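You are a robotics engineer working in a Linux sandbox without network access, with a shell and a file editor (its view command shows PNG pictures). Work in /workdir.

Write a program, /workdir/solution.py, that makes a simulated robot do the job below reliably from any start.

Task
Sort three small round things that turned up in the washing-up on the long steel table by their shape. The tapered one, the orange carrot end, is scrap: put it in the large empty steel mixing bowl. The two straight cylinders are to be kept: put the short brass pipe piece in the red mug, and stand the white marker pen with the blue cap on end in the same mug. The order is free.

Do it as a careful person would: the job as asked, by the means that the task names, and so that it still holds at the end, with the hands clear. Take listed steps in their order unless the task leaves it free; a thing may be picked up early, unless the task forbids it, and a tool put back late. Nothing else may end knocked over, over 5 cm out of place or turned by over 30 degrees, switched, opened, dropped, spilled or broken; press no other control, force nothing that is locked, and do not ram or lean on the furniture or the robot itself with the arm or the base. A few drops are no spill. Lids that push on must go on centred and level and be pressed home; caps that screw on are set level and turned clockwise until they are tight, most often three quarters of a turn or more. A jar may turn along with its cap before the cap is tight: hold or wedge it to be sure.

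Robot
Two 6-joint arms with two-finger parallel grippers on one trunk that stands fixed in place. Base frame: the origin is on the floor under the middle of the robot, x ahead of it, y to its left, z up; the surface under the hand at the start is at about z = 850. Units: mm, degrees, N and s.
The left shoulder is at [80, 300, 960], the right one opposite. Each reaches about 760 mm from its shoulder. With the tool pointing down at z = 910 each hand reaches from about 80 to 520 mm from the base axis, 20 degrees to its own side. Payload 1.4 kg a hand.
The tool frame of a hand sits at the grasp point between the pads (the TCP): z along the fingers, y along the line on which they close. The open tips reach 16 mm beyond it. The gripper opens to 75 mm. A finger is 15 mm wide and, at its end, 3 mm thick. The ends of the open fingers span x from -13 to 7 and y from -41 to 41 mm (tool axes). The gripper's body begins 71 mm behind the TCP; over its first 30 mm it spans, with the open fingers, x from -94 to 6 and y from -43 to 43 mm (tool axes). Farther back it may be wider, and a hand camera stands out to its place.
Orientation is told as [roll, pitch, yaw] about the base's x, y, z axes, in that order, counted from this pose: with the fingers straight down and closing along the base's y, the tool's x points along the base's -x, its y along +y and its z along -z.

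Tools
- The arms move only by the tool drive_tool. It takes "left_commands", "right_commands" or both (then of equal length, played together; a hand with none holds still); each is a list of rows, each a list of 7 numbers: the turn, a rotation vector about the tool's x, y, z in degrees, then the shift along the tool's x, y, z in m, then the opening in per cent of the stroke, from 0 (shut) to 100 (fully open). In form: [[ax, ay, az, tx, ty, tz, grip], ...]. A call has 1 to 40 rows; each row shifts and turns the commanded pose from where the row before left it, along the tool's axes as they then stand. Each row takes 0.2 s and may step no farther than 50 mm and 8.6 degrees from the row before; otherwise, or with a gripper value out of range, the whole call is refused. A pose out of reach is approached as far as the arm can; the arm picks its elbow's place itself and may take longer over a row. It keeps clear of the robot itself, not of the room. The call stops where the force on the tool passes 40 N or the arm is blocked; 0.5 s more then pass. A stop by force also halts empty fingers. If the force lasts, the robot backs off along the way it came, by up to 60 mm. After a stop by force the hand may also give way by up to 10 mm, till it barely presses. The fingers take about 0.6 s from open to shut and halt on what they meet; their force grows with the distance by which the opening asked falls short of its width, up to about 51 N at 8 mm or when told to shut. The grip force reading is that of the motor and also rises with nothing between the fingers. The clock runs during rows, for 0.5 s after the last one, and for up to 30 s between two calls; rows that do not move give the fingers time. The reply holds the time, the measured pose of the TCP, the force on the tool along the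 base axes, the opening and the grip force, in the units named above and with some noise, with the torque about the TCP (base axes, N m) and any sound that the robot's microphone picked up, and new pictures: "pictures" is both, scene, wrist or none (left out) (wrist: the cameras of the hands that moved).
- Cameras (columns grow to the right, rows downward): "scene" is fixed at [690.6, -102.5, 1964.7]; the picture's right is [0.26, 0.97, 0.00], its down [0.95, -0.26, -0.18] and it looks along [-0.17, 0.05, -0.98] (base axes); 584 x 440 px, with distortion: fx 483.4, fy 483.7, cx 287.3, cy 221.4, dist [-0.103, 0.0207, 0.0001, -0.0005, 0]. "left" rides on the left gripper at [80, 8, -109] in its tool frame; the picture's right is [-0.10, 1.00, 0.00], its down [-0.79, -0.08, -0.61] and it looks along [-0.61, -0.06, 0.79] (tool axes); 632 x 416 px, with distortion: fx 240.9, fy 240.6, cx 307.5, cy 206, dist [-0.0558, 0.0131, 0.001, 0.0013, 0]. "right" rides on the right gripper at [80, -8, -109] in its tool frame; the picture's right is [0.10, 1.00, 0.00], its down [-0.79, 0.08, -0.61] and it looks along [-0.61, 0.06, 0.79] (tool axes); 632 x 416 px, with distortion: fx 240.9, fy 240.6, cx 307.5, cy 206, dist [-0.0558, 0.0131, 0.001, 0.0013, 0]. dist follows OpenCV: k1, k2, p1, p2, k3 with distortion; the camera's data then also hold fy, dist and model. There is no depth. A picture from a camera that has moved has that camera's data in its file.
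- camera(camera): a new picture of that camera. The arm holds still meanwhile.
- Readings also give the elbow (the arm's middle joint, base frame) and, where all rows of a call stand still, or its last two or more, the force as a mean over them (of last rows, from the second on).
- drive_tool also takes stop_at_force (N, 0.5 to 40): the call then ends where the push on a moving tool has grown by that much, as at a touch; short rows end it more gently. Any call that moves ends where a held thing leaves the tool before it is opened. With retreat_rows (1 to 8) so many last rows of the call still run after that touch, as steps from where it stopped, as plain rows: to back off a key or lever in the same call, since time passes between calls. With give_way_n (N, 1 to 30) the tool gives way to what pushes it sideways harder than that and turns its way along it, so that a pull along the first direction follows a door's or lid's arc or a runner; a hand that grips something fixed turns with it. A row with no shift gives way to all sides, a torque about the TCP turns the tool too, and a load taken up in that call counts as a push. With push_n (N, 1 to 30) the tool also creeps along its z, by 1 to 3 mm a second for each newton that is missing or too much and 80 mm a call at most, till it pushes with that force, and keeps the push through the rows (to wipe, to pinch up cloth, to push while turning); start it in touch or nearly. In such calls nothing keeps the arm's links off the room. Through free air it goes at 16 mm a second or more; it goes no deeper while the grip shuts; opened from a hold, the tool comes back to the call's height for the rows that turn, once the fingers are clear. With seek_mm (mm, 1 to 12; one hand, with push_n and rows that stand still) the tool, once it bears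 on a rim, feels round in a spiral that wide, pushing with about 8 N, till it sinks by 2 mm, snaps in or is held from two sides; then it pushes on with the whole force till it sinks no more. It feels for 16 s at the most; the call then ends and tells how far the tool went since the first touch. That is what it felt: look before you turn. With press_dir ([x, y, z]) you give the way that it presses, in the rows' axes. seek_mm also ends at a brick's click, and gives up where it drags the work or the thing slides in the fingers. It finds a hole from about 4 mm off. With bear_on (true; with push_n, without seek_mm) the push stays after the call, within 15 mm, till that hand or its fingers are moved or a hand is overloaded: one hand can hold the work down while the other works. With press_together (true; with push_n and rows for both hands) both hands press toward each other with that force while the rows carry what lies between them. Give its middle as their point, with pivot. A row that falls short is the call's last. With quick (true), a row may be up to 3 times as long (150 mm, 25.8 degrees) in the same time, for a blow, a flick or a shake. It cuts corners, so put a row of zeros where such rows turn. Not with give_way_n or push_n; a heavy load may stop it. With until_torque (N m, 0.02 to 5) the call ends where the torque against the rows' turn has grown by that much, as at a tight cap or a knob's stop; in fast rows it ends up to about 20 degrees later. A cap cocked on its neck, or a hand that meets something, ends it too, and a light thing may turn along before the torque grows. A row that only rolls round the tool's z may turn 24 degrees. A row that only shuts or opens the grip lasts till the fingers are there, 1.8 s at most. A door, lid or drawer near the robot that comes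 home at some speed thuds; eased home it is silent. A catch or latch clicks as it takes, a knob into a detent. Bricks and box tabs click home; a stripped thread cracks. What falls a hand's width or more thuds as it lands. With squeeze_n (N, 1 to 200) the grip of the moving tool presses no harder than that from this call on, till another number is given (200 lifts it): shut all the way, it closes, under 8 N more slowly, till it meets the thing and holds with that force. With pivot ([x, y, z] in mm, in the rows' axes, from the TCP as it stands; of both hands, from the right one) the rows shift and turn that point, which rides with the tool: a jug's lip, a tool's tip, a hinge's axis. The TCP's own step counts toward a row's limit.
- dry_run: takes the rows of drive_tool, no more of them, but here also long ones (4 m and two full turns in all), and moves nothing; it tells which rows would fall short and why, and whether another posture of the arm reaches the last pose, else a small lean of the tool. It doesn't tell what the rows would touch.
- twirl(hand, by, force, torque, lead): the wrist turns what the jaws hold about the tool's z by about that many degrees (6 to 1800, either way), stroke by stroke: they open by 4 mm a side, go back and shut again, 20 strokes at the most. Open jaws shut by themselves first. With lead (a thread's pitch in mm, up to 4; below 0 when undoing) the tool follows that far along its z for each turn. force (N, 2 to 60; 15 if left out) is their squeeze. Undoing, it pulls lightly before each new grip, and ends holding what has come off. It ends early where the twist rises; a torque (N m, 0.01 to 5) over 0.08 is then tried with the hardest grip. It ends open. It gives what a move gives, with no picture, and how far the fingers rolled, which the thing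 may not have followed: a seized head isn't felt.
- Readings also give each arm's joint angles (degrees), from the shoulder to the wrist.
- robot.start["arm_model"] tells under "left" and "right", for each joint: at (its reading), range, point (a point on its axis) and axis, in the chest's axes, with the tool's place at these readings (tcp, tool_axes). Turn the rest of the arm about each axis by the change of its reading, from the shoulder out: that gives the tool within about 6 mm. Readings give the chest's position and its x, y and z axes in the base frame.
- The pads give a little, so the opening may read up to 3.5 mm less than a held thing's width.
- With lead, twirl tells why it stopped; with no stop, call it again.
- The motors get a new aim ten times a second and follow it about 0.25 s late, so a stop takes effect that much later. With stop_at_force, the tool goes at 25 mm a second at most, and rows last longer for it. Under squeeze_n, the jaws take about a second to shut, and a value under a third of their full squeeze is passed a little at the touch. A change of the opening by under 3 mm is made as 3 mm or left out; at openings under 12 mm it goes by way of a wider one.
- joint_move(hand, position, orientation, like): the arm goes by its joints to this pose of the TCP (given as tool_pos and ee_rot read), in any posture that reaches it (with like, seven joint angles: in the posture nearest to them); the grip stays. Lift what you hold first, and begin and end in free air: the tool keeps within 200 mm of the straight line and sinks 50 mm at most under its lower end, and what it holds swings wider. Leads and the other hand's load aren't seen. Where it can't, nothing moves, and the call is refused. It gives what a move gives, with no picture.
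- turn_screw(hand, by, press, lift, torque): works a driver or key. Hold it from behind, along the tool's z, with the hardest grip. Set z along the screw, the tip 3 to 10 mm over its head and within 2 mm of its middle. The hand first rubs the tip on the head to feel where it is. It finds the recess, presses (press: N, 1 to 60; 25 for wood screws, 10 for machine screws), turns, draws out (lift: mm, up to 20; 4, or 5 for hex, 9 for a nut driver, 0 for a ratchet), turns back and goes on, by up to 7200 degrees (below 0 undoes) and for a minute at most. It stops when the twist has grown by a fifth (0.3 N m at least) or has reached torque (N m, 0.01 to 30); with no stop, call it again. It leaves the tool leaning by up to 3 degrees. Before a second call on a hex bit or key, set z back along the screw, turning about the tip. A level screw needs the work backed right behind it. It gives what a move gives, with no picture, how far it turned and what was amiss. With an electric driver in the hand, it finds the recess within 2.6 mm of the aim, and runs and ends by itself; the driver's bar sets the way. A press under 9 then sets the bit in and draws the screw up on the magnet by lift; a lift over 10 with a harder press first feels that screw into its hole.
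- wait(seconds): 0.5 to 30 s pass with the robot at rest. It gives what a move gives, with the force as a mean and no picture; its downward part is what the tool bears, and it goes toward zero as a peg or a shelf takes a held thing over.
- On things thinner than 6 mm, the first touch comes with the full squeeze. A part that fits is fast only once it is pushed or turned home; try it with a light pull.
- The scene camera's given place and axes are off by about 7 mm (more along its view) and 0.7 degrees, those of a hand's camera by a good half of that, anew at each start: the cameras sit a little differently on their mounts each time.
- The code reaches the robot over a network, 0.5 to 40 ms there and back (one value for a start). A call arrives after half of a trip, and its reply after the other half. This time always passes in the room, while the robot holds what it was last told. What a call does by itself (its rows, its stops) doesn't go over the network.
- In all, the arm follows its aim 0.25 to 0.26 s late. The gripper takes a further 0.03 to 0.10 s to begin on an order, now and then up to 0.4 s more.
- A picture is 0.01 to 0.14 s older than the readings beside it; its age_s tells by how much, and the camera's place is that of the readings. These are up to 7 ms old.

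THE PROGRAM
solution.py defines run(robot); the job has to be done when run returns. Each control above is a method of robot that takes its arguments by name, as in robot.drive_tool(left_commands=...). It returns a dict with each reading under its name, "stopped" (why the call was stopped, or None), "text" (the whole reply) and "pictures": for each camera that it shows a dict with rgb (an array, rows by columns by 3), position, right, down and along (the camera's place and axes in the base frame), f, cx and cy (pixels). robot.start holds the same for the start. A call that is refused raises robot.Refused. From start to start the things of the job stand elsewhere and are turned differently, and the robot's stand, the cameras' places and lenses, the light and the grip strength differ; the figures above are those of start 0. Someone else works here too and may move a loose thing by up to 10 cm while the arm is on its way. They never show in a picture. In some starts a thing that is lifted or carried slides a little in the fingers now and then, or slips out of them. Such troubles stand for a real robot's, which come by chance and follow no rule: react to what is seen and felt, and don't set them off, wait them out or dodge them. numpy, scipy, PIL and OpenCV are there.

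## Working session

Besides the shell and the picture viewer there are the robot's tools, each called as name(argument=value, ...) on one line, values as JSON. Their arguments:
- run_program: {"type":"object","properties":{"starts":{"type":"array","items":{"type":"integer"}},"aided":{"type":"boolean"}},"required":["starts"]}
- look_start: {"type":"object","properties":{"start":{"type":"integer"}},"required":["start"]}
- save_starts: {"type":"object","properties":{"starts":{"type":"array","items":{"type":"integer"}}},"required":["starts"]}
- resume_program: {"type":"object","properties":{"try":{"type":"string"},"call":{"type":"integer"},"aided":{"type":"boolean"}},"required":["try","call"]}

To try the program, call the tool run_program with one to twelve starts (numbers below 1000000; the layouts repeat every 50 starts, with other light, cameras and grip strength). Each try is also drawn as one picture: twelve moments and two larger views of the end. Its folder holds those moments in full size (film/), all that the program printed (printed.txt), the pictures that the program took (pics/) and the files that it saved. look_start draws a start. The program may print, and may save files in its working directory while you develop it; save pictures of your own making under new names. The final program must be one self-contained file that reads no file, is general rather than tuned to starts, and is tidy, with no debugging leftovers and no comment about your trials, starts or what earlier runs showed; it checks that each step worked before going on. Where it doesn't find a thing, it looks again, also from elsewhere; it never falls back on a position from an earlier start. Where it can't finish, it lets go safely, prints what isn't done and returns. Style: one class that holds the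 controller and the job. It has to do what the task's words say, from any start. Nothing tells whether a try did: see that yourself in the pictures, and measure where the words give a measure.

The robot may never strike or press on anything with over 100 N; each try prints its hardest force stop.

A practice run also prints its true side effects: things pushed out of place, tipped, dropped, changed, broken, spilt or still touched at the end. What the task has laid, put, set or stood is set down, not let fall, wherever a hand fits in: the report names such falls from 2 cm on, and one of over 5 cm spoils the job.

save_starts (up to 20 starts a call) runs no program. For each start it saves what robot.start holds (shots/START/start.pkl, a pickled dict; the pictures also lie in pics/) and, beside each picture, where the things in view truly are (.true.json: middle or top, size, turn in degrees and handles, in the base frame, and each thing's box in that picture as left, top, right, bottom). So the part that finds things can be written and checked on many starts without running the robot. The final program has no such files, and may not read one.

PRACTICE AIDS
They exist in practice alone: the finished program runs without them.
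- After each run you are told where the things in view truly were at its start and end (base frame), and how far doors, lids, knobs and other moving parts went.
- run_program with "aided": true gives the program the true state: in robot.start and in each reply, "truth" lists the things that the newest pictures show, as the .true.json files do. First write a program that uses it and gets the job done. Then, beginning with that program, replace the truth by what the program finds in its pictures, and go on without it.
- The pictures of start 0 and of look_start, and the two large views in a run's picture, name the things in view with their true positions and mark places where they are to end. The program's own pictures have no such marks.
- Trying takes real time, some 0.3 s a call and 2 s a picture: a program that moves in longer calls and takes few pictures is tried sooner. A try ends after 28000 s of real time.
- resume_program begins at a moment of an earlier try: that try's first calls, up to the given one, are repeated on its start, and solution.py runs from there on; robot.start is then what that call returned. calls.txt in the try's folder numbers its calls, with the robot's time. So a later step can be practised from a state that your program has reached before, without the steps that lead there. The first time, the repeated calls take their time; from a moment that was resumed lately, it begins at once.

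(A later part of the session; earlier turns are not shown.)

```bash
cd /workdir/dev; cat p3.py
```

```text
    # ------------------------------------------------------------ planning

    def obstacles(self):
        """Distance functions of the room and of what stands in it."""
        def surroundings(points):
            x, y = points[..., 0] - self.front, points[..., 1]
            return np.minimum(FREE_DEPTH - 8.0 - x, np.maximum(20.0 - x, np.minimum(550.0 - y, y - self.bowl[1] + 160)))

        def cylinder(centre, axis, half_length, radius):
            return lambda points: cylinder_gap(points, centre, axis, half_length, radius)

        gaps = {"table": lambda points: points[..., 2] - TABLE, "surroundings": surroundings,
                "bowl": partial(wall_gap, middle=self.bowl, profile=BOWL_WALL)}
        gaps.update({name: cylinder(*self.pose(name), HALF_LENGTH[name], RADIUS[name]) for name in self.pitch})
        if "mug" in self.pitch:
            middle = self.pose("mug")[0]
            gaps["mug"] = partial(wall_gap, middle=middle, profile=MUG_WALL)
            gaps["handle"] = cylinder(middle + HANDLE_OFFSET * heading(self.handle) + 3.0 * UP, UP, 33.0, 17.0)
            if "pen" in self.in_mug:
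                gaps["pen"] = cylinder(middle + 72.0 * UP, UP, 24.0, 58.0)
        return gaps

    def clearance(self, hand, joints, model, load, skip=(), close=()):
        """The least gap round a hand and its load at each row of joint readings.

        Gaps to obstacles that the fingers have to come close to count threefold. The load may then all but touch.
        """
        points, radii = self.body(hand, joints, np.vstack([load, model]))
        position, axes = self.true_pose(OTHER[hand])
        least = (np.linalg.norm(points - position - axes @ HAND_MIDDLE, axis=-1) - radii).min(-1) - HAND_RADIUS
        for key, distance in self.obstacles().items():
            if key not in skip:
                gaps = distance(points) - radii
                own, loaded = gaps[..., len(load):], gaps[..., :len(load)].min(-1, initial=np.inf)
                if key in close:
                    own = own * np.where(radii[len(load):] > 0, 1.0, 3.0)
                    loaded = np.inf if key == "table" else SAFE + 10 * (loaded + 1)
                elif close:
                    loaded = SAFE + 2 * loaded
                least = np.minimum(least, np.minimum(own.min(-1), loaded))
        return least

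    def rate(self, joints, clearance):
        """How good poses are, from their clearance and from how near the joints come to their limits."""
        margins = joint_margins(joints)
        score = np.minimum(clearance, ROOMY) - 0.4 * np.maximum(14.0 - margins, 0.0).sum(-1)
        return np.where((margins.min(-1) > 0) & (clearance >= SAFE - min(self.setbacks, 4)), score, -np.inf)

    def noise(self, count):
        """Random costs that grow with the setbacks, so that a plan that failed isn't simply made again."""
        return min(self.setbacks, 4) * self.random.normal(size=count)

    def shun(self, positions, axes):
        """Costs for poses like those at which an approach came to nothing."""
        return sum(12.0 * np.exp(-np.square(positions - plan["position"]).sum(1) / 20 ** 2
                                 - np.square(axes - plan["axes"]).sum((1, 2)) / 0.4) for plan in self.unfinished)

    def choose(self, hand, positions, axes, costs, approaches, **shapes):
        """The best of these tool poses together with its straight way in, or None if none will do."""
        joints = self.joints_for(hand, positions, axes)
        costs = costs + self.noise(len(positions)) + self.shun(positions, axes)
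        bounds, scores = self.rate(joints, ROOMY) - costs, np.full(len(joints), -np.inf)
        queue = np.argsort(-bounds)[:np.isfinite(bounds).sum()]
        for count in (8, 24, 72):
            while len(queue) and bounds[queue[0]] > scores.max():
                batch, queue = queue[:100], queue[100:]
                scores[batch] = self.rate(joints[batch], self.clearance(hand, joints[batch], **shapes)) - costs[batch]
            best = np.argsort(-scores)[:min(np.isfinite(scores).sum(), count)]
            if not len(best):
                break
            ways, at_end = approaches(positions[best], axes[best]), scores[best, None]
            line = positions[best, None, None] + ways[:, :, None] * np.linspace(0.2, 1.0, 5)[:, None]
            path = self.joints_for(hand, line, np.broadcast_to(axes[best, None, None], line.shape + (3,)))
            along = self.rate(path, self.clearance(hand, path, **shapes)) - costs[best, None, None]
            total = (np.minimum(along.min(-1), at_end) + at_end) / 2 - 0.3 * np.arange(len(ways[0]))
            first, second = np.unravel_index(np.argmax(total), total.shape)
            if np.isfinite(total[first, second]):
                index, way = best[first], ways[first, second]
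                return {"score": total[first, second], "hand": hand, "index": index, "position": positions[index],
                        "axes": axes[index], "way": way, "vias": [0.4 * way]}
            scores[best] = -np.inf
        return None

    def plan_set_down(self, hand, name, centre, axis, goal):
        """Where to let go of a thing held like this: in the mug, in the bowl, or at a place on the table.

        The pipe piece goes to one side of the mug, and the pen slides down the wall at the other side.
        """
        spot = goal if isinstance(goal, tuple) else None
        axis = axis * np.sign(axis @ centre + 1e-9)
        load = load_model(name, centre, axis)
        model = hand_model(np.ptp(load[:, 1]) + (-2.5 if name == "pipe" else 9.0))
        if spot:
            middle, floor, tilts = np.array(spot[:2]), TABLE, np.arange(-36.0, 71.0, 2.0)
        elif goal == "bowl":
            middle, floor, tilts = self.bowl, BOWL_FLOOR, np.arange(-36.0, 71.0, 6.0)
        else:
            middle, floor, tilts = self.pose("mug")[0][:2], MUG_FLOOR, np.arange(-24.0, 91.0, 4.0)
        options = []
        for tilt in tilts:
            axes = tool_axes(0.0, tilt)
            lean = np.degrees(np.arccos(min(abs(axes[2] @ axis), 1.0)))
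            lift = (floor - (load[:, :3] @ axes[2]).min()) * UP - axes @ centre * [1, 1, 0]
            if spot and abs(lean - (0.0 if spot[3] else 90.0)) < (4.0 if spot[3] else 6.0):
                options.append((tilt, lift, abs(lean - (0.0 if spot[3] else 90.0))))
            elif goal == "bowl":
                options += [(tilt, lift + offset, 0.15 * min(lean, 90 - lean) + 0.05 * np.linalg.norm(offset))
                            for offset in grid([-50, 0, 50], [0], [0])]
            elif goal == "mug" and name == "pen" and lean <= 21 and axes[2] @ centre < -25:
                options += [(tilt, lift + (offset - HALF_LENGTH[name] * axes @ axis) * [1, 1, 0], 0.15 * lean)
                            for offset in 22.0 * heading(np.arange(0.0, 360.0, 30.0))]
            elif goal == "mug" and name == "pipe" and tilt % 8 == 0:
                shape = np.vstack([load, model])
                ahead, _, fall = deepest_in_mug(np.column_stack([shape[:, :3] @ axes.T, shape[:, 3]]), axes @ centre)
                lift[2] = MUG_FLOOR - (shape[:, :3] @ axes[2]).min()
                fall += lift[2] + (load[:, :3] @ axes[2]).min() - MUG_FLOOR
                if fall < 46:
                    options.append((tilt, lift + [ahead, 0.0, fall], 0.6 * fall + 0.3 * min(lean, 30.0)))
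        if not options:
            return None
        index, azimuths = grid(np.arange(len(options)), AZIMUTHS).T
        tilts, offsets, costs = (np.array(column)[index.astype(int)] for column in zip(*options))
        positions = np.r_[middle, 0.0] + (turn(azimuths[:, None] * UP) @ offsets[..., None])[..., 0]
        axes = tool_axes(azimuths, tilts)
        foot = centre + HALF_LENGTH[name] * axis
        if spot and not spot[3]:
            costs = np.where(np.abs(axes @ axis @ heading(spot[2])) > 0.985, costs, np.inf)
        if goal == "mug" and "pipe" in self.in_mug:
            for point, room, weight in ((foot, 36.0, 1.0), (foot - 40.0 * axis, 24.0, 0.4)):
                apart = np.linalg.norm((positions + axes @ point)[:, :2] - middle - self.in_mug["pipe"], axis=1)
                costs = costs + weight * np.maximum(room - apart, 0.0)

        def approaches(positions, axes):
            if name == "pen" and goal == "mug":
                return (105.0 * UP + (np.r_[middle, 0.0] - positions - axes @ foot) * [1, 1, 0])[:, None]
            slants = np.array([0.4, 1.0, 0.0] if goal == "mug" else [0.0, 0.4, 1.0])
            return (125.0 if goal == "bowl" else 70.0) * unit(UP - slants[:, None] * axes[:, None, :, 2])

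        plan = self.choose(hand, positions, axes, costs, approaches, model=model, load=load, skip=(name,),
                           close=("table", "mug") if goal == "mug" else ("table",))
        if plan and name == "pen" and goal == "mug":
            to_wall = -3.0 * unit(plan["way"] * [1, 1, 0])
            way = plan["way"] - to_wall
            plan.update(position=plan["position"] + to_wall, way=way, vias=[way * [0.5, 0.5, 0.72], 52.0 * UP])
        return plan and dict(plan, anchor=None if spot else goal)

    def plan_grasp(self, hand, name, goal, pose=None, worth=None):
        """The best grasp of a thing with which it can also be set down at the goal."""
        middle, axis = pose or self.pose(name)
        upright, worth, plans = abs(axis[2]) > 0.5, worth or self.worth(hand, name, goal), []
        overlap = max(1.0 - self.room_around(name, load_model(name, middle, axis)[:, :3]), 0.0)
        for shift, yaw, room, cost, angles in grasp_styles(name, axis, goal == "mug"):
            azimuth, skew, roll = angles.T
            spot = middle + ((shift - 0.12 * abs(roll[:, None])) * UP if upright else shift * heading(azimuth + yaw))
            swing_room = [0.0, 0.0, 0.0, 0.3 * abs(skew).max() * (name == "pen") - overlap]
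            for tilt in np.arange(-36.0, 67.0, 6.0):
                centre, held_axis = hold = make_hold(name, upright, tilt, shift, yaw)
                load, axes = load_model(name, *hold), tool_axes(azimuth + skew, np.full(len(angles), tilt), roll)
                width, positions = np.ptp(load[:, 1]), spot - axes @ (centre + shift * held_axis)
                costs = cost + 0.2 * abs(skew) + 0.25 * abs(roll) + 0.08 * abs(tilt - 20)
                plan = self.choose(hand, positions, axes, costs, ways_in, model=hand_model(width + room),
                                   load=load + swing_room, skip=(name,), close=("table", "surroundings"))
                if plan:
                    plans.append(dict(plan, anchor=name, goal=goal, hold=hold, width=width, opening=width + room,
                                      score=plan["score"] + worth(upright, tilt, shift, yaw)))
        return best_of(plans)

    def exposure(self, centres):
        """How far a load that fell from here might bounce beyond where it can be picked up again."""
        scatter = 30.0 + 0.6 * (centres[..., 2] - TABLE)
        return np.maximum(np.abs(centres[..., 0] - self.front - LANE) + scatter - LANE, 0.0)

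    def plan_lift(self, hand, way_in):
        """The way up for a thing just gripped: low and away from the table's edge where there is room for that."""
        position, axes = self.true_pose(hand)
        ways = np.vstack([way_in, 55.0 * unit(grid([0.0, 0.4, 0.8], [-0.6, 0.0, 0.6], [1.0])),
                          55.0 * unit(grid([1.0], [-0.8, 0.0, 0.8], [0.35, 0.65]))])
        steps = ways[:, None] * np.linspace(0.2, 1.0, 5)[:, None]
        joints = self.joints_for(hand, position + steps, np.broadcast_to(axes, steps.shape + (3,)))
        along = self.rate(joints, self.clearance(hand, joints, hand_model(self.opening(hand)), self.load(hand),
                                                 close=("table",)))
        centres = self.held_pose()[0] + steps
        risk = self.exposure(centres).mean(1) + self.exposure(centres[:, -1] * [1, 1, 0] + (TABLE + 100) * UP)
        return position + ways[np.argmax(along.mean(1) - 0.3 * risk + 0.1 * ways[:, 2])], axes

    def worth(self, hand, name, goal):
        """A function that tells how well the thing can be set down at the goal from a given kind of hold."""
        @cache
        def score(*kind):
            plan = self.plan_set_down(hand, name, *make_hold(name, *kind), goal)
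            return plan["score"] if plan else -np.inf
        return score

    def room_around(self, name, points):
        """How far a thing, given by points on it, is from whatever else stands on the table."""
        skip = ("table", "mug", "handle") if name == "mug" else ("table", name)
        return np.min([gap(points).min(-1) for key, gap in self.obstacles().items() if key not in skip], 0)

    def free_spots(self, hand, name, upright):
        """Places (x, y, yaw, pitch) on the table with room for a thing, the handiest for this hand first."""
        spots = grid(self.front + np.array([40.0, 60.0, 85.0, 110.0]), np.arange(-150.0, 451.0, 25.0),
                     [0.0] if upright else np.arange(-90.0, 90.0, 22.5), [90.0 if upright else 0.0])
        shape = load_model(name, np.zeros(3), UP if upright else heading(0.0))[:, :3]
        centres = np.column_stack([spots[:, :2], np.full(len(spots), TABLE - shape[:, 2].min())])
        points = centres[:, None] + shape @ np.swapaxes(turn(spots[:, 2:3] * UP), 1, 2)
        room, inland = self.room_around(name, points), points[..., 0].min(1) - self.front
        costs = (np.linalg.norm(centres - arm_base(hand), axis=1) - 2.0 * np.minimum(room, 70.0)
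                 - 2.0 * np.minimum(inland, 45.0) + 10 * self.noise(len(spots)))
        outside = np.linalg.norm(spots[:, :2] - self.bowl, axis=1) > BOWL_WALL[-1, 0]
        return [tuple(spots[i]) for i in np.argsort(costs) if room[i] > 15 and inland[i] > 5 and outside[i]]

    def takers(self, name):
        """The hands that can grip a thing where it is, whatever is to become of it, with their best scores."""
        plans = [self.plan_grasp(hand, name, None, worth=lambda *_: 0.0) for hand in HANDS]
        return {plan["hand"]: plan["score"] for plan in plans if plan}

    def plan_direct(self, name):
        return best_of(self.plan_grasp(hand, name, GOALS[name]) for hand in HANDS)

    def plan_relay(self, name):
        """A grasp for moving a thing to a place on the table from where it can be taken to its goal."""
        goal, upright = GOALS[name], bool(self.pitch[name])
        target = np.r_[self.bowl, TABLE] if goal == "bowl" else self.pose("mug")[0]
        takers, plans = self.takers(name), []
        for last in sorted(HANDS, key=lambda hand: np.linalg.norm(target - arm_base(hand))) if takers else ():
            worth = self.worth(last, name, goal)
            for spot in self.free_spots(last, name, upright)[:40]:
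                if np.linalg.norm(spot[:2] - self.pose(name)[0][:2]) < 25:
                    continue
                onward = self.plan_grasp(last, name, goal, self.pose(name, spot[:3]), worth)
< truncated lines 232-483 >
... - costs
        if np.isfinite(scores.max()):
            self.travel(hand, joints[np.argmax(scores)])
            self.look(hand, names)

    def look_closer(self, hand, target, names):
        direction = bearing(target - arm_base(hand))
        self.look_from(hand, target, names, direction, np.arange(110, 271, 40), [1030, 1060], [15, 25, 35])

    def watch_mug(self, hand):
        """Have an idle hand look at the mug from the side."""
        self.set_opening(hand, STROKE)
        self.look_from(hand, self.pose("mug")[0], ["mug"], -60.0 * SIDE[hand], [270, 310, 350], [1110], [50, 56])

    def watch_hold(self):
        """Measure from the side how the held thing stands to the mug. False if the mug doesn't show."""
        eye = OTHER[self.held["hand"]]
        view = self.picture(eye)
        if "mug" not in self.look(eye, ["mug"], view)[0]:
            return False
        self.measure_hold(eye, view)
        return True

    def missing(self):
        return [name for name in SHAPES if name not in self.pitch and name not in self.in_mug]

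    def look_around(self):
        """Look along the table with the hands' cameras for what the scene camera doesn't show."""
        for hand, y in (("left", 120.0), ("right", -30.0), ("left", 340.0), ("right", self.bowl[1])):
            if self.missing():
                self.set_opening(hand, STROKE)
                self.look_closer(hand, np.array([self.front + 110, y, TABLE]), self.missing())
                self.park(hand)

    def is_done(self, name):
        if GOALS[name] == "mug":
            return name in self.in_mug
        return name in self.pitch and np.linalg.norm(self.pose(name)[0][:2] - self.bowl) < BOWL_WALL[2, 0]

    def snapshot(self):
        """The two ends of each thing. Those of a held thing are in the tool frame."""
        poses = {name: self.pose(name) for name in self.pitch}
        if self.held:
            poses[self.held["name"]] = self.held["centre"], self.held["axis"]
        return dict({name: ends_of(name, *pose) for name, pose in poses.items()}, bowl=np.array([[*self.bowl, TABLE]]))

    def check_anchor(self, hand, anchor):
        """Look again at the thing that the hand is going for. The scene camera settles what the hand's leaves open."""
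        wanted = {anchor} & set(SHAPES)
        seen, gone, unsure = self.look(hand, wanted)
        self.check_hold()
        if self.holds("pen") and anchor == "mug" and self.watch_hold():
            seen.add("mug")
        in_doubt = (wanted | gone | unsure) - seen
        if in_doubt or anchor == "bowl":
            self.scene = self.picture("scene")
        if anchor == "bowl":
            bowl = self.find_bowl()
            if np.linalg.norm(bowl - self.bowl) > 20:
                self.bowl = bowl
        if in_doubt:
            found, lost, _ = self.look("scene", in_doubt, self.scene)
            if anchor in (gone | lost) - found - seen:
                raise RuntimeError(f"the {anchor} is not where it was")

    def approach(self, plan):
        """Go in to a planned pose in stages, looking on the way. False if the plan has to be made anew.

        Small changes only shift the pose. The hand stays above the mug with the pen, so it may shift farther sideways.
        """
        hand, anchor, axes, before = plan["hand"], plan["anchor"], plan["axes"], self.snapshot()
        self.travel(hand, self.joints_for(hand, plan["position"] + plan["way"], axes))
        self.unfinished.append(plan)
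        position = plan["position"]
        vias = plan["vias"] + ([] if self.held else [np.zeros(3)])
        for offset, tolerance in [(plan["way"], 8.0)] + [(via, 2.5) for via in vias]:
            self.way_out[hand] = (position + plan["way"], axes)
            self.glide(hand, position + offset, axes, tolerance)
            self.check_anchor(hand, anchor)
            moved = {name: ends - before.get(name, np.inf) for name, ends in self.snapshot().items()}
            sizes = {name: np.abs(shift).max() for name, shift in moved.items()}
            if self.holds("pen") and anchor == "mug":
                sizes["pen"] = np.abs(moved["pen"] @ axes.T * [0.35, 0.35, 1.0]).max()
            if max(sizes.values()) > 7:
                far = [name for name, size in sizes.items() if size > 20]
                if far and not self.held:
                    raise RuntimeError(f"the {far[0]} has moved")
                if "mug" in far:
                    self.scene = self.picture("scene")
                    self.find_handle()
                self.unfinished.pop()
                return False
            position = plan["position"] + (moved[anchor].mean(0) if anchor else 0.0)
            if self.held:
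                lower = np.argmin(before[self.held["name"]] @ axes[2])
                position = position - axes @ moved[self.held["name"]][lower]
        if self.held:
            self.lower(hand, position, axes, 2.0 if self.holds("pipe") and anchor == "mug" else 6.0)
        else:
            self.settle(hand, position, axes, 1.5)
        self.unfinished.pop()
        return True

    def lower(self, hand, position, axes, tolerance):
        """Bring a held thing down to its place, then stop pressing, so that the hand stays put when it opens."""
        free_bias = self.bias[hand]
        self.glide(hand, position, axes, tolerance)
        self.bias[hand] = free_bias
        self.follow(hand, [self.joints(hand)])

    def check_hold(self):
        if self.held and self.opening(self.held["hand"]) < LEAST_WIDTH[self.held["name"]]:
            name, self.held = self.held["name"], None
            raise RuntimeError(f"the {name} is not in the fingers")

    def pick(self, plan):
        hand, name, goal = plan["hand"], plan["anchor"], plan["goal"]
        for _ in range(5):
            self.withdraw(hand)
            self.set_opening(hand, plan["opening"])
            if self.approach(plan):
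                break
            plan = self.plan_grasp(hand, name, goal)
            if not plan:
                raise RuntimeError(f"the {name} can't be taken where it is now")
        else:
            raise RuntimeError(f"the {name} doesn't stay in one place")
        self.set_opening(hand, 0.0, squeeze_n=SQUEEZE[name])
        if not LEAST_WIDTH[name] < self.opening(hand) < plan["width"] + 6:
            self.set_opening(hand, plan["opening"])
            raise RuntimeError(f"the fingers did not close on the {name}")
        centre, axis = plan["hold"]
        axis = axis * np.sign(self.pose(name)[1] @ plan["axes"] @ axis)
        self.held = {"hand": hand, "name": name, "goal": goal, "grasp": (centre, axis), "centre": centre, "axis": axis}
        self.taken.add(name)
        self.forget([name])
        self.way_out[hand] = self.plan_lift(hand, plan["way"])
        self.withdraw(hand)
        self.look(hand)
        self.check_hold()

    def push(self, plan):
        hand, axes, stroke = plan["hand"], plan["axes"], plan["stroke"]
        self.set_opening(hand, plan["opening"])
        if self.approach(plan):
            end = self.true_pose(hand)[0] + stroke
            self.glide(hand, end, axes, 6.0)
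            self.way_out[hand] = (end - 0.4 * stroke + plan["way"], axes)

    def drag(self, plan):
        hand, axes = plan["hand"], plan["axes"]
        self.set_opening(hand, plan["opening"])
        if self.approach(plan):
            self.mug_home = self.pose("mug")[0] if self.mug_home is None else self.mug_home
            self.set_opening(hand, 0.0, squeeze_n=SQUEEZE["mug"])
            start = self.true_pose(hand)[0]
            try:
                self.lower(hand, start + plan["stroke"], axes, 6.0)
            finally:
                end = self.true_pose(hand)[0]
                self.state[SLOTS["mug"][:2]] += (end - start)[:2]
                self.way_out[hand] = (end + plan["way"], axes)
            self.set_opening(hand, plan["opening"])

    def foot_in_mug(self):
        """Where the held pen's lower end is from the middle of the mug's floor; infinitely high if it's outside."""
        ends = ends_of("pen", *self.held_pose()) - np.r_[self.pose("mug")[0][:2], MUG_FLOOR]
        foot = ends[np.argmin(ends[:, 2])]
        return foot if np.linalg.norm(foot[:2]) < RADIUS["mug"] else np.full(3, np.inf)

    def put_down(self):
        """Set the held thing down at its goal or, failing that, on the table."""
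        hand, name = self.held["hand"], self.held["name"]
        if (name, self.held["goal"]) == ("pen", "mug"):
            self.watch_mug(OTHER[hand])
        for _ in range(5):
            goals = [self.held["goal"]] if self.held["goal"] else []
            for upright in [False] if name == "pen" else [True, False]:
                goals += self.free_spots(hand, name, upright)[:20]
            for goal in goals:
                plan = self.plan_set_down(hand, name, self.held["centre"], self.held["axis"], goal)
                if plan:
                    break
            else:
                raise RuntimeError(f"no place for the {name}")
            if self.approach(plan):
                if (name, goal) == ("pen", "mug") and self.watch_hold() and self.foot_in_mug()[2] > 8 + self.setbacks:
                    raise RuntimeError("the pen doesn't reach the mug's floor")
                self.release(goal == "mug")
                if goal == GOALS[name]:
                    self.setbacks, self.unfinished = 0, []
                return
        raise RuntimeError(f"the {name} doesn't get to its place")

    def release(self, in_mug):
        hand, name = self.held["hand"], self.held["name"]
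        (centre, axis), (position, axes) = self.held_pose(), self.true_pose(hand)
        self.held = None
        self.set_opening(hand, self.opening(hand) + (7.0 if name == "pipe" and in_mug else 16.0))
        if in_mug:
            self.in_mug[name] = (centre - self.pose("mug")[0])[:2]
            if name == "pen":
                self.way_out[hand] = (position - 80.0 * axes[:, 2] + 15.0 * UP, axes)
        else:
            self.place_anew(name, np.r_[centre[:2], bearing(axis)], 90 * np.round(axis[2]))
        self.withdraw(hand)

    def next_plan(self):
        """The best plan for one of the things that are left; with none, they are searched for anew.

        The others need room in and around the mug, so the pen waits for them unless that seems beyond hope.
        """
        names = [name for name in GOALS if name in self.pitch and not self.is_done(name)
                 and (GOALS[name] == "bowl" or "mug" in self.pitch)]
        planners = [self.plan_direct, self.plan_relay, self.plan_push]
        stages = [(planner, [name for name in names if name != "pen"]) for planner in planners + [self.plan_clearing]]
        if "pen" in names and (self.is_done("pipe") and self.is_done("carrot") or self.setbacks >= MOST_SETBACKS - 3):
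            stages += [(self.plan_return, ["mug"])] + [(planner, ["pen"]) for planner in planners]
        for planner, group in stages:
            plan = best_of(planner(name) for name in group)
            if plan:
                return plan
        self.forget(names)
        raise RuntimeError("no way found to take what is left")

    def recover(self):
        """After a setback: back out, and look again at a held thing and at the mug that it is meant for.

        A pen that got stuck well above the mug's floor has met the pipe piece there.
        """
        with suppress(RuntimeError):
            self.check_hold()
        if self.holds("pen") and "pipe" in self.in_mug and "mug" in self.pitch:
            foot = self.foot_in_mug()
            if 14 < foot[2] < 60:
                self.in_mug["pipe"] = foot[:2]
        for hand in HANDS:
            if not self.grip[hand] and not (self.held and self.held["hand"] == hand):
                self.set_opening(hand, 28.0)
            self.withdraw(hand)
        if self.held and self.held["goal"] == "mug":
            self.watch_mug(OTHER[self.held["hand"]])
            self.look("scene", ["mug"])
        self.check_hold()

    def get_ready(self):
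        """Raise the hands, and tie each hand's camera to its fingers and to the things on the table.

        A hand beside the bowl first backs out from under the rim.
        """
        for hand in HANDS:
            position, axes = self.true_pose(hand)
            if position[2] < TABLE + 100:
                outward = np.r_[position[:2] - self.bowl, 0.0]
                if 0 < np.linalg.norm(outward) - BOWL_WALL[-1, 0] < 160:
                    position = position + 35.0 * unit(outward)
                    self.glide(hand, position, axes)
                self.glide(hand, position + [-20.0, 0.0, 130.0], turn([0.0, -25.0, 0.0]) @ axes)
        self.survey()
        for hand, names in (("right", ["carrot", "mug"]), ("left", ["pipe", "mug"])):
            if hand not in self.mount:
                self.calibrate_mount(hand)
                known = [self.pose(name)[0] for name in names if name in self.pitch]
                self.look_closer(hand, np.mean(known or [[self.front + 110, 50.0, TABLE]], axis=0), names)
                self.park(hand)

    def give_up(self):
        """Set a held thing down, take the arms aside and tell what is left."""
        with suppress(RuntimeError):
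            self.recover()
            if self.held:
                self.held["goal"] = None
                self.put_down()
        if self.held:
            hand = self.held["hand"]
            position, axes = self.way_out[hand] = self.true_pose(hand)
            height = (position + self.load(hand)[:, :3] @ axes.T)[:, 2].min() - TABLE
            with suppress(RuntimeError):
                self.lower(hand, position - height * UP, axes, 6.0)
            with suppress(RuntimeError):
                self.release(False)
        with suppress(RuntimeError):
            self.survey()
        for name in GOALS:
            if not self.is_done(name):
                print(f"Not done: the {name} is not in the {GOALS[name]}.")

    def work(self):
        self.read_scene(make_view(self.reading["pictures"]["scene"]))
        for _ in range(MOST_ROUNDS):
            try:
                self.recover()
                if len(self.mount) < len(HANDS):
                    self.get_ready()
                if not self.held:
                    self.survey()
                    self.look_around()
                    if all(self.is_done(name) for name in GOALS):
                        return
                    plan = self.next_plan()
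                    if "stroke" in plan:
                        (self.drag if plan["anchor"] == "mug" else self.push)(plan)
                        continue
                    self.pick(plan)
                self.put_down()
            except RuntimeError as setback:
                print("Setback:", setback)
                self.setbacks += 1
                if self.setbacks == MOST_SETBACKS:
                    break
        self.give_up()


def run(robot):
    Sorter(robot).work()
```

```bash
cd /workdir/dev; sed -n 230,485p p3.py
```

```text
                    continue
                onward = self.plan_grasp(last, name, goal, self.pose(name, spot[:3]), worth)
                for hand in takers if onward else ():
                    plan = self.plan_grasp(hand, name, spot)
                    if plan:
                        plans.append(dict(plan, score=plan["score"] + onward["score"]))
                if len(plans) >= 4:
                    break
            if plans:
                break
        return best_of(plans)

    def plan_stroke(self, name, opening, positions, axes, strokes, costs):
        """The best of these tool poses at a thing, for either hand, from which their strokes can be made as well."""
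        plans = []
        for hand in HANDS:
            shapes = {"model": hand_model(opening), "load": self.load(hand), "close": ("table", "surroundings", name)}
            ends = self.joints_for(hand, positions + strokes, axes)
            at_end = self.rate(ends, ROOMY)
            ends = ends[np.isfinite(at_end)]
            at_end[np.isfinite(at_end)] = self.rate(ends, self.clearance(hand, ends, skip=(name,), **shapes))
            plans.append(self.choose(hand, positions, axes, costs - at_end, ways_in, **shapes))
        plan = best_of(plans)
        return plan and dict(plan, anchor=name, opening=opening, stroke=strokes[plan["index"]])

    def plan_push(self, name):
        """A way for shut fingers to push a thing that can't be gripped where it is out into the open."""
        (middle, axis), plans = self.pose(name), []
        shape = load_model(name, middle, axis)[:, :3]
        azimuth, tilt, roll, run_up = grid(AZIMUTHS[::2], range(-24, 61, 12), range(-36, 37, 12), range(7, 24, 4)).T
        axes = tool_axes(azimuth, tilt, roll)
        tips = (axes @ FINGER_TIP) * [1, 1, 0] + ((hand_model(0.0)[:40, :3] @ axes[:, 2].T).min(0) - 3.0)[:, None] * UP
        for direction in heading(np.arange(0.0, 360.0, 30.0)):
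            swept = shape + np.linspace(0.0, PUSH, 6)[:, None, None] * direction
            room, slant = self.room_around(name, swept), abs(direction @ axis)
            if room.min() < room[0] - 2 or room[-1] < room[0] + 15 or swept[-1, :, 0].min() < self.front + 35:
                continue
            flank = 1 / max(slant / HALF_LENGTH[name], np.sqrt(1 - slant ** 2) / RADIUS[name])
            positions = np.r_[middle[:2], TABLE] - (flank + run_up[:, None]) * direction - tips
            costs = 0.5 * run_up + 10 * slant * (name == "pen") - 0.3 * min(room[-1], 70.0)
            plans.append(self.plan_stroke(name, 0.0, positions, axes, (PUSH + run_up[:, None]) * direction, costs))
        return best_of(plans)

    def plan_drag(self, stroke):
        """A way to slide the mug along the table with its rim between the fingers."""
        middle = self.pose("mug")[0]
        handle = rings([(-30.0, 17.0), (36.0, 17.0)], 8) + middle + HANDLE_OFFSET * heading(self.handle)
        swept = np.vstack([load_model("mug", middle, UP)[:, :3], handle]) + np.linspace(0, 1, 8)[:, None, None] * stroke
        room, inland = self.room_around("mug", swept), middle[0] + stroke[0] - self.front
        if room.min() < min(room[0] - 2, 10.0) or (stroke[0] < 0 and inland < RADIUS["mug"] + 5):
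            return None
        azimuth, tilt, side = grid(AZIMUTHS, range(-12, 49, 6), [-1, 1]).T
        axes = tool_axes(azimuth, tilt)
        positions = middle + (HALF_LENGTH["mug"] - 12) * UP + MUG_WALL[1, 0] * side[:, None] * axes[..., 1] - axes @ PAD
        return self.plan_stroke("mug", 26.0, positions, axes, np.tile(stroke, (len(axes), 1)), 0.08 * abs(tilt - 20))

    def plan_clearing(self, name):
        """A way to slide the mug aside so that a thing behind it can be taken."""
        trials = []
        for length, angle in grid([50.0, 80.0], np.arange(0.0, 360.0, 30.0)) if "mug" in self.pitch else ():
            plan, trial = self.plan_drag(length * heading(angle)), copy(self)
            if plan:
                trial.state = self.state.copy()
                trial.state[SLOTS["mug"][:2]] += plan["stroke"][:2]
                trials += [(score - 0.05 * length, plan, trial) for score in trial.takers(name).values()]
        for _, plan, trial in sorted(trials, key=lambda entry: -entry[0])[:4]:
            if trial.plan_direct(name) or trial.plan_relay(name):
                return plan
        return None

    def plan_return(self, name):
        """A way to slide the mug back, if it was moved aside."""
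        stroke = np.zeros(3) if self.mug_home is None else self.mug_home - self.pose(name)[0]
        if np.linalg.norm(stroke) < 20:
            self.mug_home = None
        elif self.setbacks < MOST_SETBACKS // 2:
            return self.plan_drag(stroke)
        return None

    def rate_routes(self, hand, routes):
        """The cost of each route, given by its corners' joint readings, and whether it keeps clear."""
        model, load = hand_model(self.opening(hand)), self.load(hand)
        lines = [resample(route, 0.5) for route in routes]
        lengths = np.array([len(line) for line in lines]) / 2
        steps = int(np.clip(np.median(lengths) / 2.5, 10, 60))
        samples = np.array([line[np.linspace(0, len(line) - 1, steps).astype(int)] for line in lines])
        (places, axes), ends = self.true_pose(hand, samples), routes[0, [0, -1]]
        from_ends = np.linalg.norm(places[:, :, None] - self.true_pose(hand, ends)[0], axis=-1)
        wanted = np.minimum((self.clearance(hand, ends, model, load) - 2 + 0.3 * from_ends).min(-1), TRAVEL_CLEARANCE)
        clearance = self.clearance(hand, samples, model, load)
        lack = np.maximum(wanted - clearance, 0.0)
        costs = (12 * lack.max(1) + 30 * lack.mean(1) + lengths
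                 + 0.2 * np.linalg.norm(np.diff(places, axis=1), axis=-1).sum(1))
        if len(load):
            centres = places + axes @ self.held["centre"]
            risk = self.exposure(centres)
            costs += 2.0 * risk.mean(1) + risk.max(1) + 0.2 * centres[..., 2].max(1)
        return costs, (clearance >= np.minimum(wanted, SAFE)).all(1)

    def plan_route(self, hand, goal):
        """Joint readings along a way to the goal's that keeps clear and carries a load low over the table."""
        start, count = self.joints(hand), 70
        size = np.linspace(0.0, 1.0, count)[:, None, None]
        for _ in range(6):
            shares = self.random.uniform([0.0, 0.55], [0.45, 1.0], (count, 2))
            places, axes = self.true_pose(hand, start + shares[..., None] * (goal - start))
            places = places + size * self.random.uniform([-130, -60, -10], [70, 60, 200], (count, 2, 3))
            tilts = size * self.random.uniform(-10, 50, (count, 2, 1)) * [0, -1, 0]
            vias = self.joints_for(hand, places, axes @ turn(tilts.reshape(-1, 3)).reshape(count, 2, 3, 3))
            for spread in (12.0, 8.0, 5.0, 0.0):
                routes = np.array([[start, *pair, goal] for pair in np.clip(vias, JOINT_LOW, JOINT_HIGH)])
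                costs, clear = self.rate_routes(hand, routes)
                best = np.argmin(costs)
                vias = routes[best, 1:3] + spread * size[::2] * self.random.normal(size=(count // 2, 2, 6))
            if clear[best]:
                return np.vstack([resample(routes[best, i:i + 2], 2.5)[1:] for i in range(3)])
        raise RuntimeError(f"no clear way for the {hand} arm")

    def load(self, hand):
        if self.held and self.held["hand"] == hand:
            return load_model(self.held["name"], self.held["centre"], self.held["axis"])
        return np.zeros((0, 4))

    # ------------------------------------------------------------ moving

    def call(self, hand, control, /, **arguments):
        """Use one of the robot's controls. After a stop or a refusal, go on from where the hand is."""
        try:
            self.reading = control(**arguments)
            trouble = self.reading["stopped"]
        except self.robot.Refused as refusal:
            trouble = f"refused: {refusal}"
        if trouble:
            self.command[hand], self.bias[hand] = self.read_pose(hand), np.zeros(6)
            raise RuntimeError(f"a move of the {hand} arm ended early ({trouble})")

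    def drive(self, hand, rows, **options):
        for first in range(0, len(rows), 40):
            self.call(hand, self.robot.drive_tool, **{hand + "_commands": rows[first:first + 40]}, **options)

    def set_opening(self, hand, opening, **options):
        self.grip[hand] = float(np.clip(100 * opening / STROKE, 0, 100))
        self.drive(hand, [[0.0] * 6 + [self.grip[hand]]] * 3, **options)

    def follow(self, hand, path):
        """Drive through these joint readings.

        Each joint is led by what its friction holds it back, and the command is offset by the bias:
        a shift and a turn, learnt from where the arm comes to rest.
        """
        start = here = self.joints(hand)
        (position, axes), bias, lead, rows = self.command[hand], self.bias[hand], np.zeros(6), []
        for joints in path:
            moving = np.abs(joints - here) > 0.08
            lead, here = np.where(moving, np.sign(joints - here) * FRICTION_LAG, lead), np.where(moving, joints, here)
            aim, aim_axes = forward(hand, joints + lead)
            step, rotation = aim + bias[:3] - position, axes.T @ turn_between(axes, turn(bias[3:]) @ aim_axes)
            parts = int(max(np.linalg.norm(step) / 35, np.linalg.norm(rotation) / 6)) + 1
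            for _ in range(parts):
                rows.append([*(rotation / parts).tolist(), *(axes.T @ step / parts / 1000).tolist(), self.grip[hand]])
                position, axes = position + step / parts, axes @ turn(rotation / parts)
        self.command[hand] = position, axes
        self.drive(hand, rows + [[0.0] * 6 + [self.grip[hand]]])
        reached = self.joints(hand)
        trail = np.clip(path[-1] + lead - reached, -FRICTION_LAG, FRICTION_LAG)
        felt, felt_axes = forward(hand, reached + np.where((reached - start) * np.sign(lead) > 0.3, lead, trail))
        bias = bias + 0.6 * np.r_[aim - felt, turn_between(felt_axes, aim_axes)]
        self.bias[hand] = np.clip(bias, -MOST_BIAS, MOST_BIAS)

    def settle(self, hand, position, axes, tolerance):
        """Correct the tool's place by the least joint motion. The tolerance widens with each try."""
        def error(joints):
            place, turned = self.true_pose(hand, joints)
            return np.r_[place - position, 2.0 * turn_between(axes, turned)]

        for tries in range(7):
            miss, slope = jacobian(error, self.joints(hand))
            if np.linalg.norm(miss[:3]) < tolerance + 0.6 * tries:
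                return
            if tries == 6 or (tries >= 2 and np.linalg.norm(miss[:3]) > 11):
                raise RuntimeError(f"the {hand} hand is held up")
            self.follow(hand, [self.joints(hand) - np.linalg.solve(slope.T @ slope + np.eye(6), slope.T @ miss)])

    def glide(self, hand, position, axes, tolerance=None):
        """Move the tool straight to a pose in short stages; with a tolerance, check that it gets there."""
        start, start_axes = self.true_pose(hand)
        rotation = turn_between(start_axes, axes)
        stages = int(max(np.linalg.norm(position - start) / 20, np.linalg.norm(rotation) / 10)) + 1
        for share in np.arange(1, stages + 1) / stages:
            aim = start + share * (position - start), turn(share * rotation) @ start_axes
            joints = np.clip(self.joints_for(hand, *aim), JOINT_LOW - [3, 3, 8, 3, 3, 3], JOINT_HIGH + 3)
            self.follow(hand, np.linspace(self.joints(hand), joints, 4)[1:])
            if tolerance:
                self.settle(hand, *aim, tolerance if share == 1 else max(tolerance, 6.5))

    def travel(self, hand, joints):
        self.withdraw(hand)
        if np.abs(joints - self.joints(hand)).max() > 2:
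            self.follow(hand, self.plan_route(hand, np.clip(joints, JOINT_LOW - 3, JOINT_HIGH + 3)))

    def withdraw(self, hand):
        """Back out along the way that the hand came in."""
        if hand in self.way_out:
            self.glide(hand, *self.way_out[hand])
            del self.way_out[hand]

    def park(self, hand):
        """Take the arm aside. A joint move there also sets the commanded pose to a known one."""
        joints = PARKED * [SIDE[hand], 1, 1, 1, 1, 1]
        if np.abs(joints - self.joints(hand)).max() > 3:
            self.travel(hand, joints)
            position, axes = forward(hand, joints)
            angles = Rotation.from_matrix(axes @ TOOL_DOWN).as_euler("xyz", degrees=True)
            self.call(hand, self.robot.joint_move, hand=hand, position=position.tolist(), orientation=angles.tolist())
            self.command[hand], self.bias[hand] = (position, axes), np.zeros(6)

    # ------------------------------------------------------------ the job

    def read_scene(self, view):
        """Find everything in a scene picture.

        A thing that was let go inside the mug, or that shows there after a slip, counts as in it unless it is found
        on the table. Only one that was let go there and also shows there isn't searched for.
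        """
        self.scene, shown = view, {}
        self.bowl = self.find_bowl()
        if self.front_pixel is None:
            self.front_pixel = self.find_front()
        self.front = back_project(self.camera("scene", view), self.front_pixel, TABLE)[0, 0]
        self.forget(self.look("scene", ["mug"], view)[1])
        if "mug" in self.pitch:
            self.find_handle()
            shown = self.look_into_mug()
        self.forget(self.look("scene", set(GOALS) - (set(shown) & set(self.in_mug)), view)[1])
        self.in_mug = {name: spot for name, spot in {**self.in_mug, **shown}.items() if name not in self.pitch}

    def survey(self):
        """Park the arms and look over the table."""
        for hand in HANDS:
            self.park(hand)
        self.read_scene(self.picture("scene"))

    def forget(self, names):
        for name in names:
            self.pitch.pop(name, None)

    def look_from(self, hand, target, names, direction, distances, heights, tilts):
        """Look for things around a place with a hand's camera, from the handiest of these poses."""
        back, height, tilt, aside = grid(distances, heights, tilts, [-20, -10, 0, 10, 20]).T
        positions = target * [1, 1, 0] - back[:, None] * heading(direction + aside) + height[:, None] * UP
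        joints = self.joints_for(hand, positions, tool_axes(direction + aside, tilt))
        clearance = self.clearance(hand, joints, hand_model(STROKE), self.load(hand)) - TRAVEL_CLEARANCE
        costs = 0.03 * (back + height) + 0.1 * (tilt + abs(aside)) + self.noise(len(joints))
        scores = self.rate(joints, clearance) - costs
        if np.isfinite(scores.max()):
            self.travel(hand, joints[np.argmax(scores)])
```

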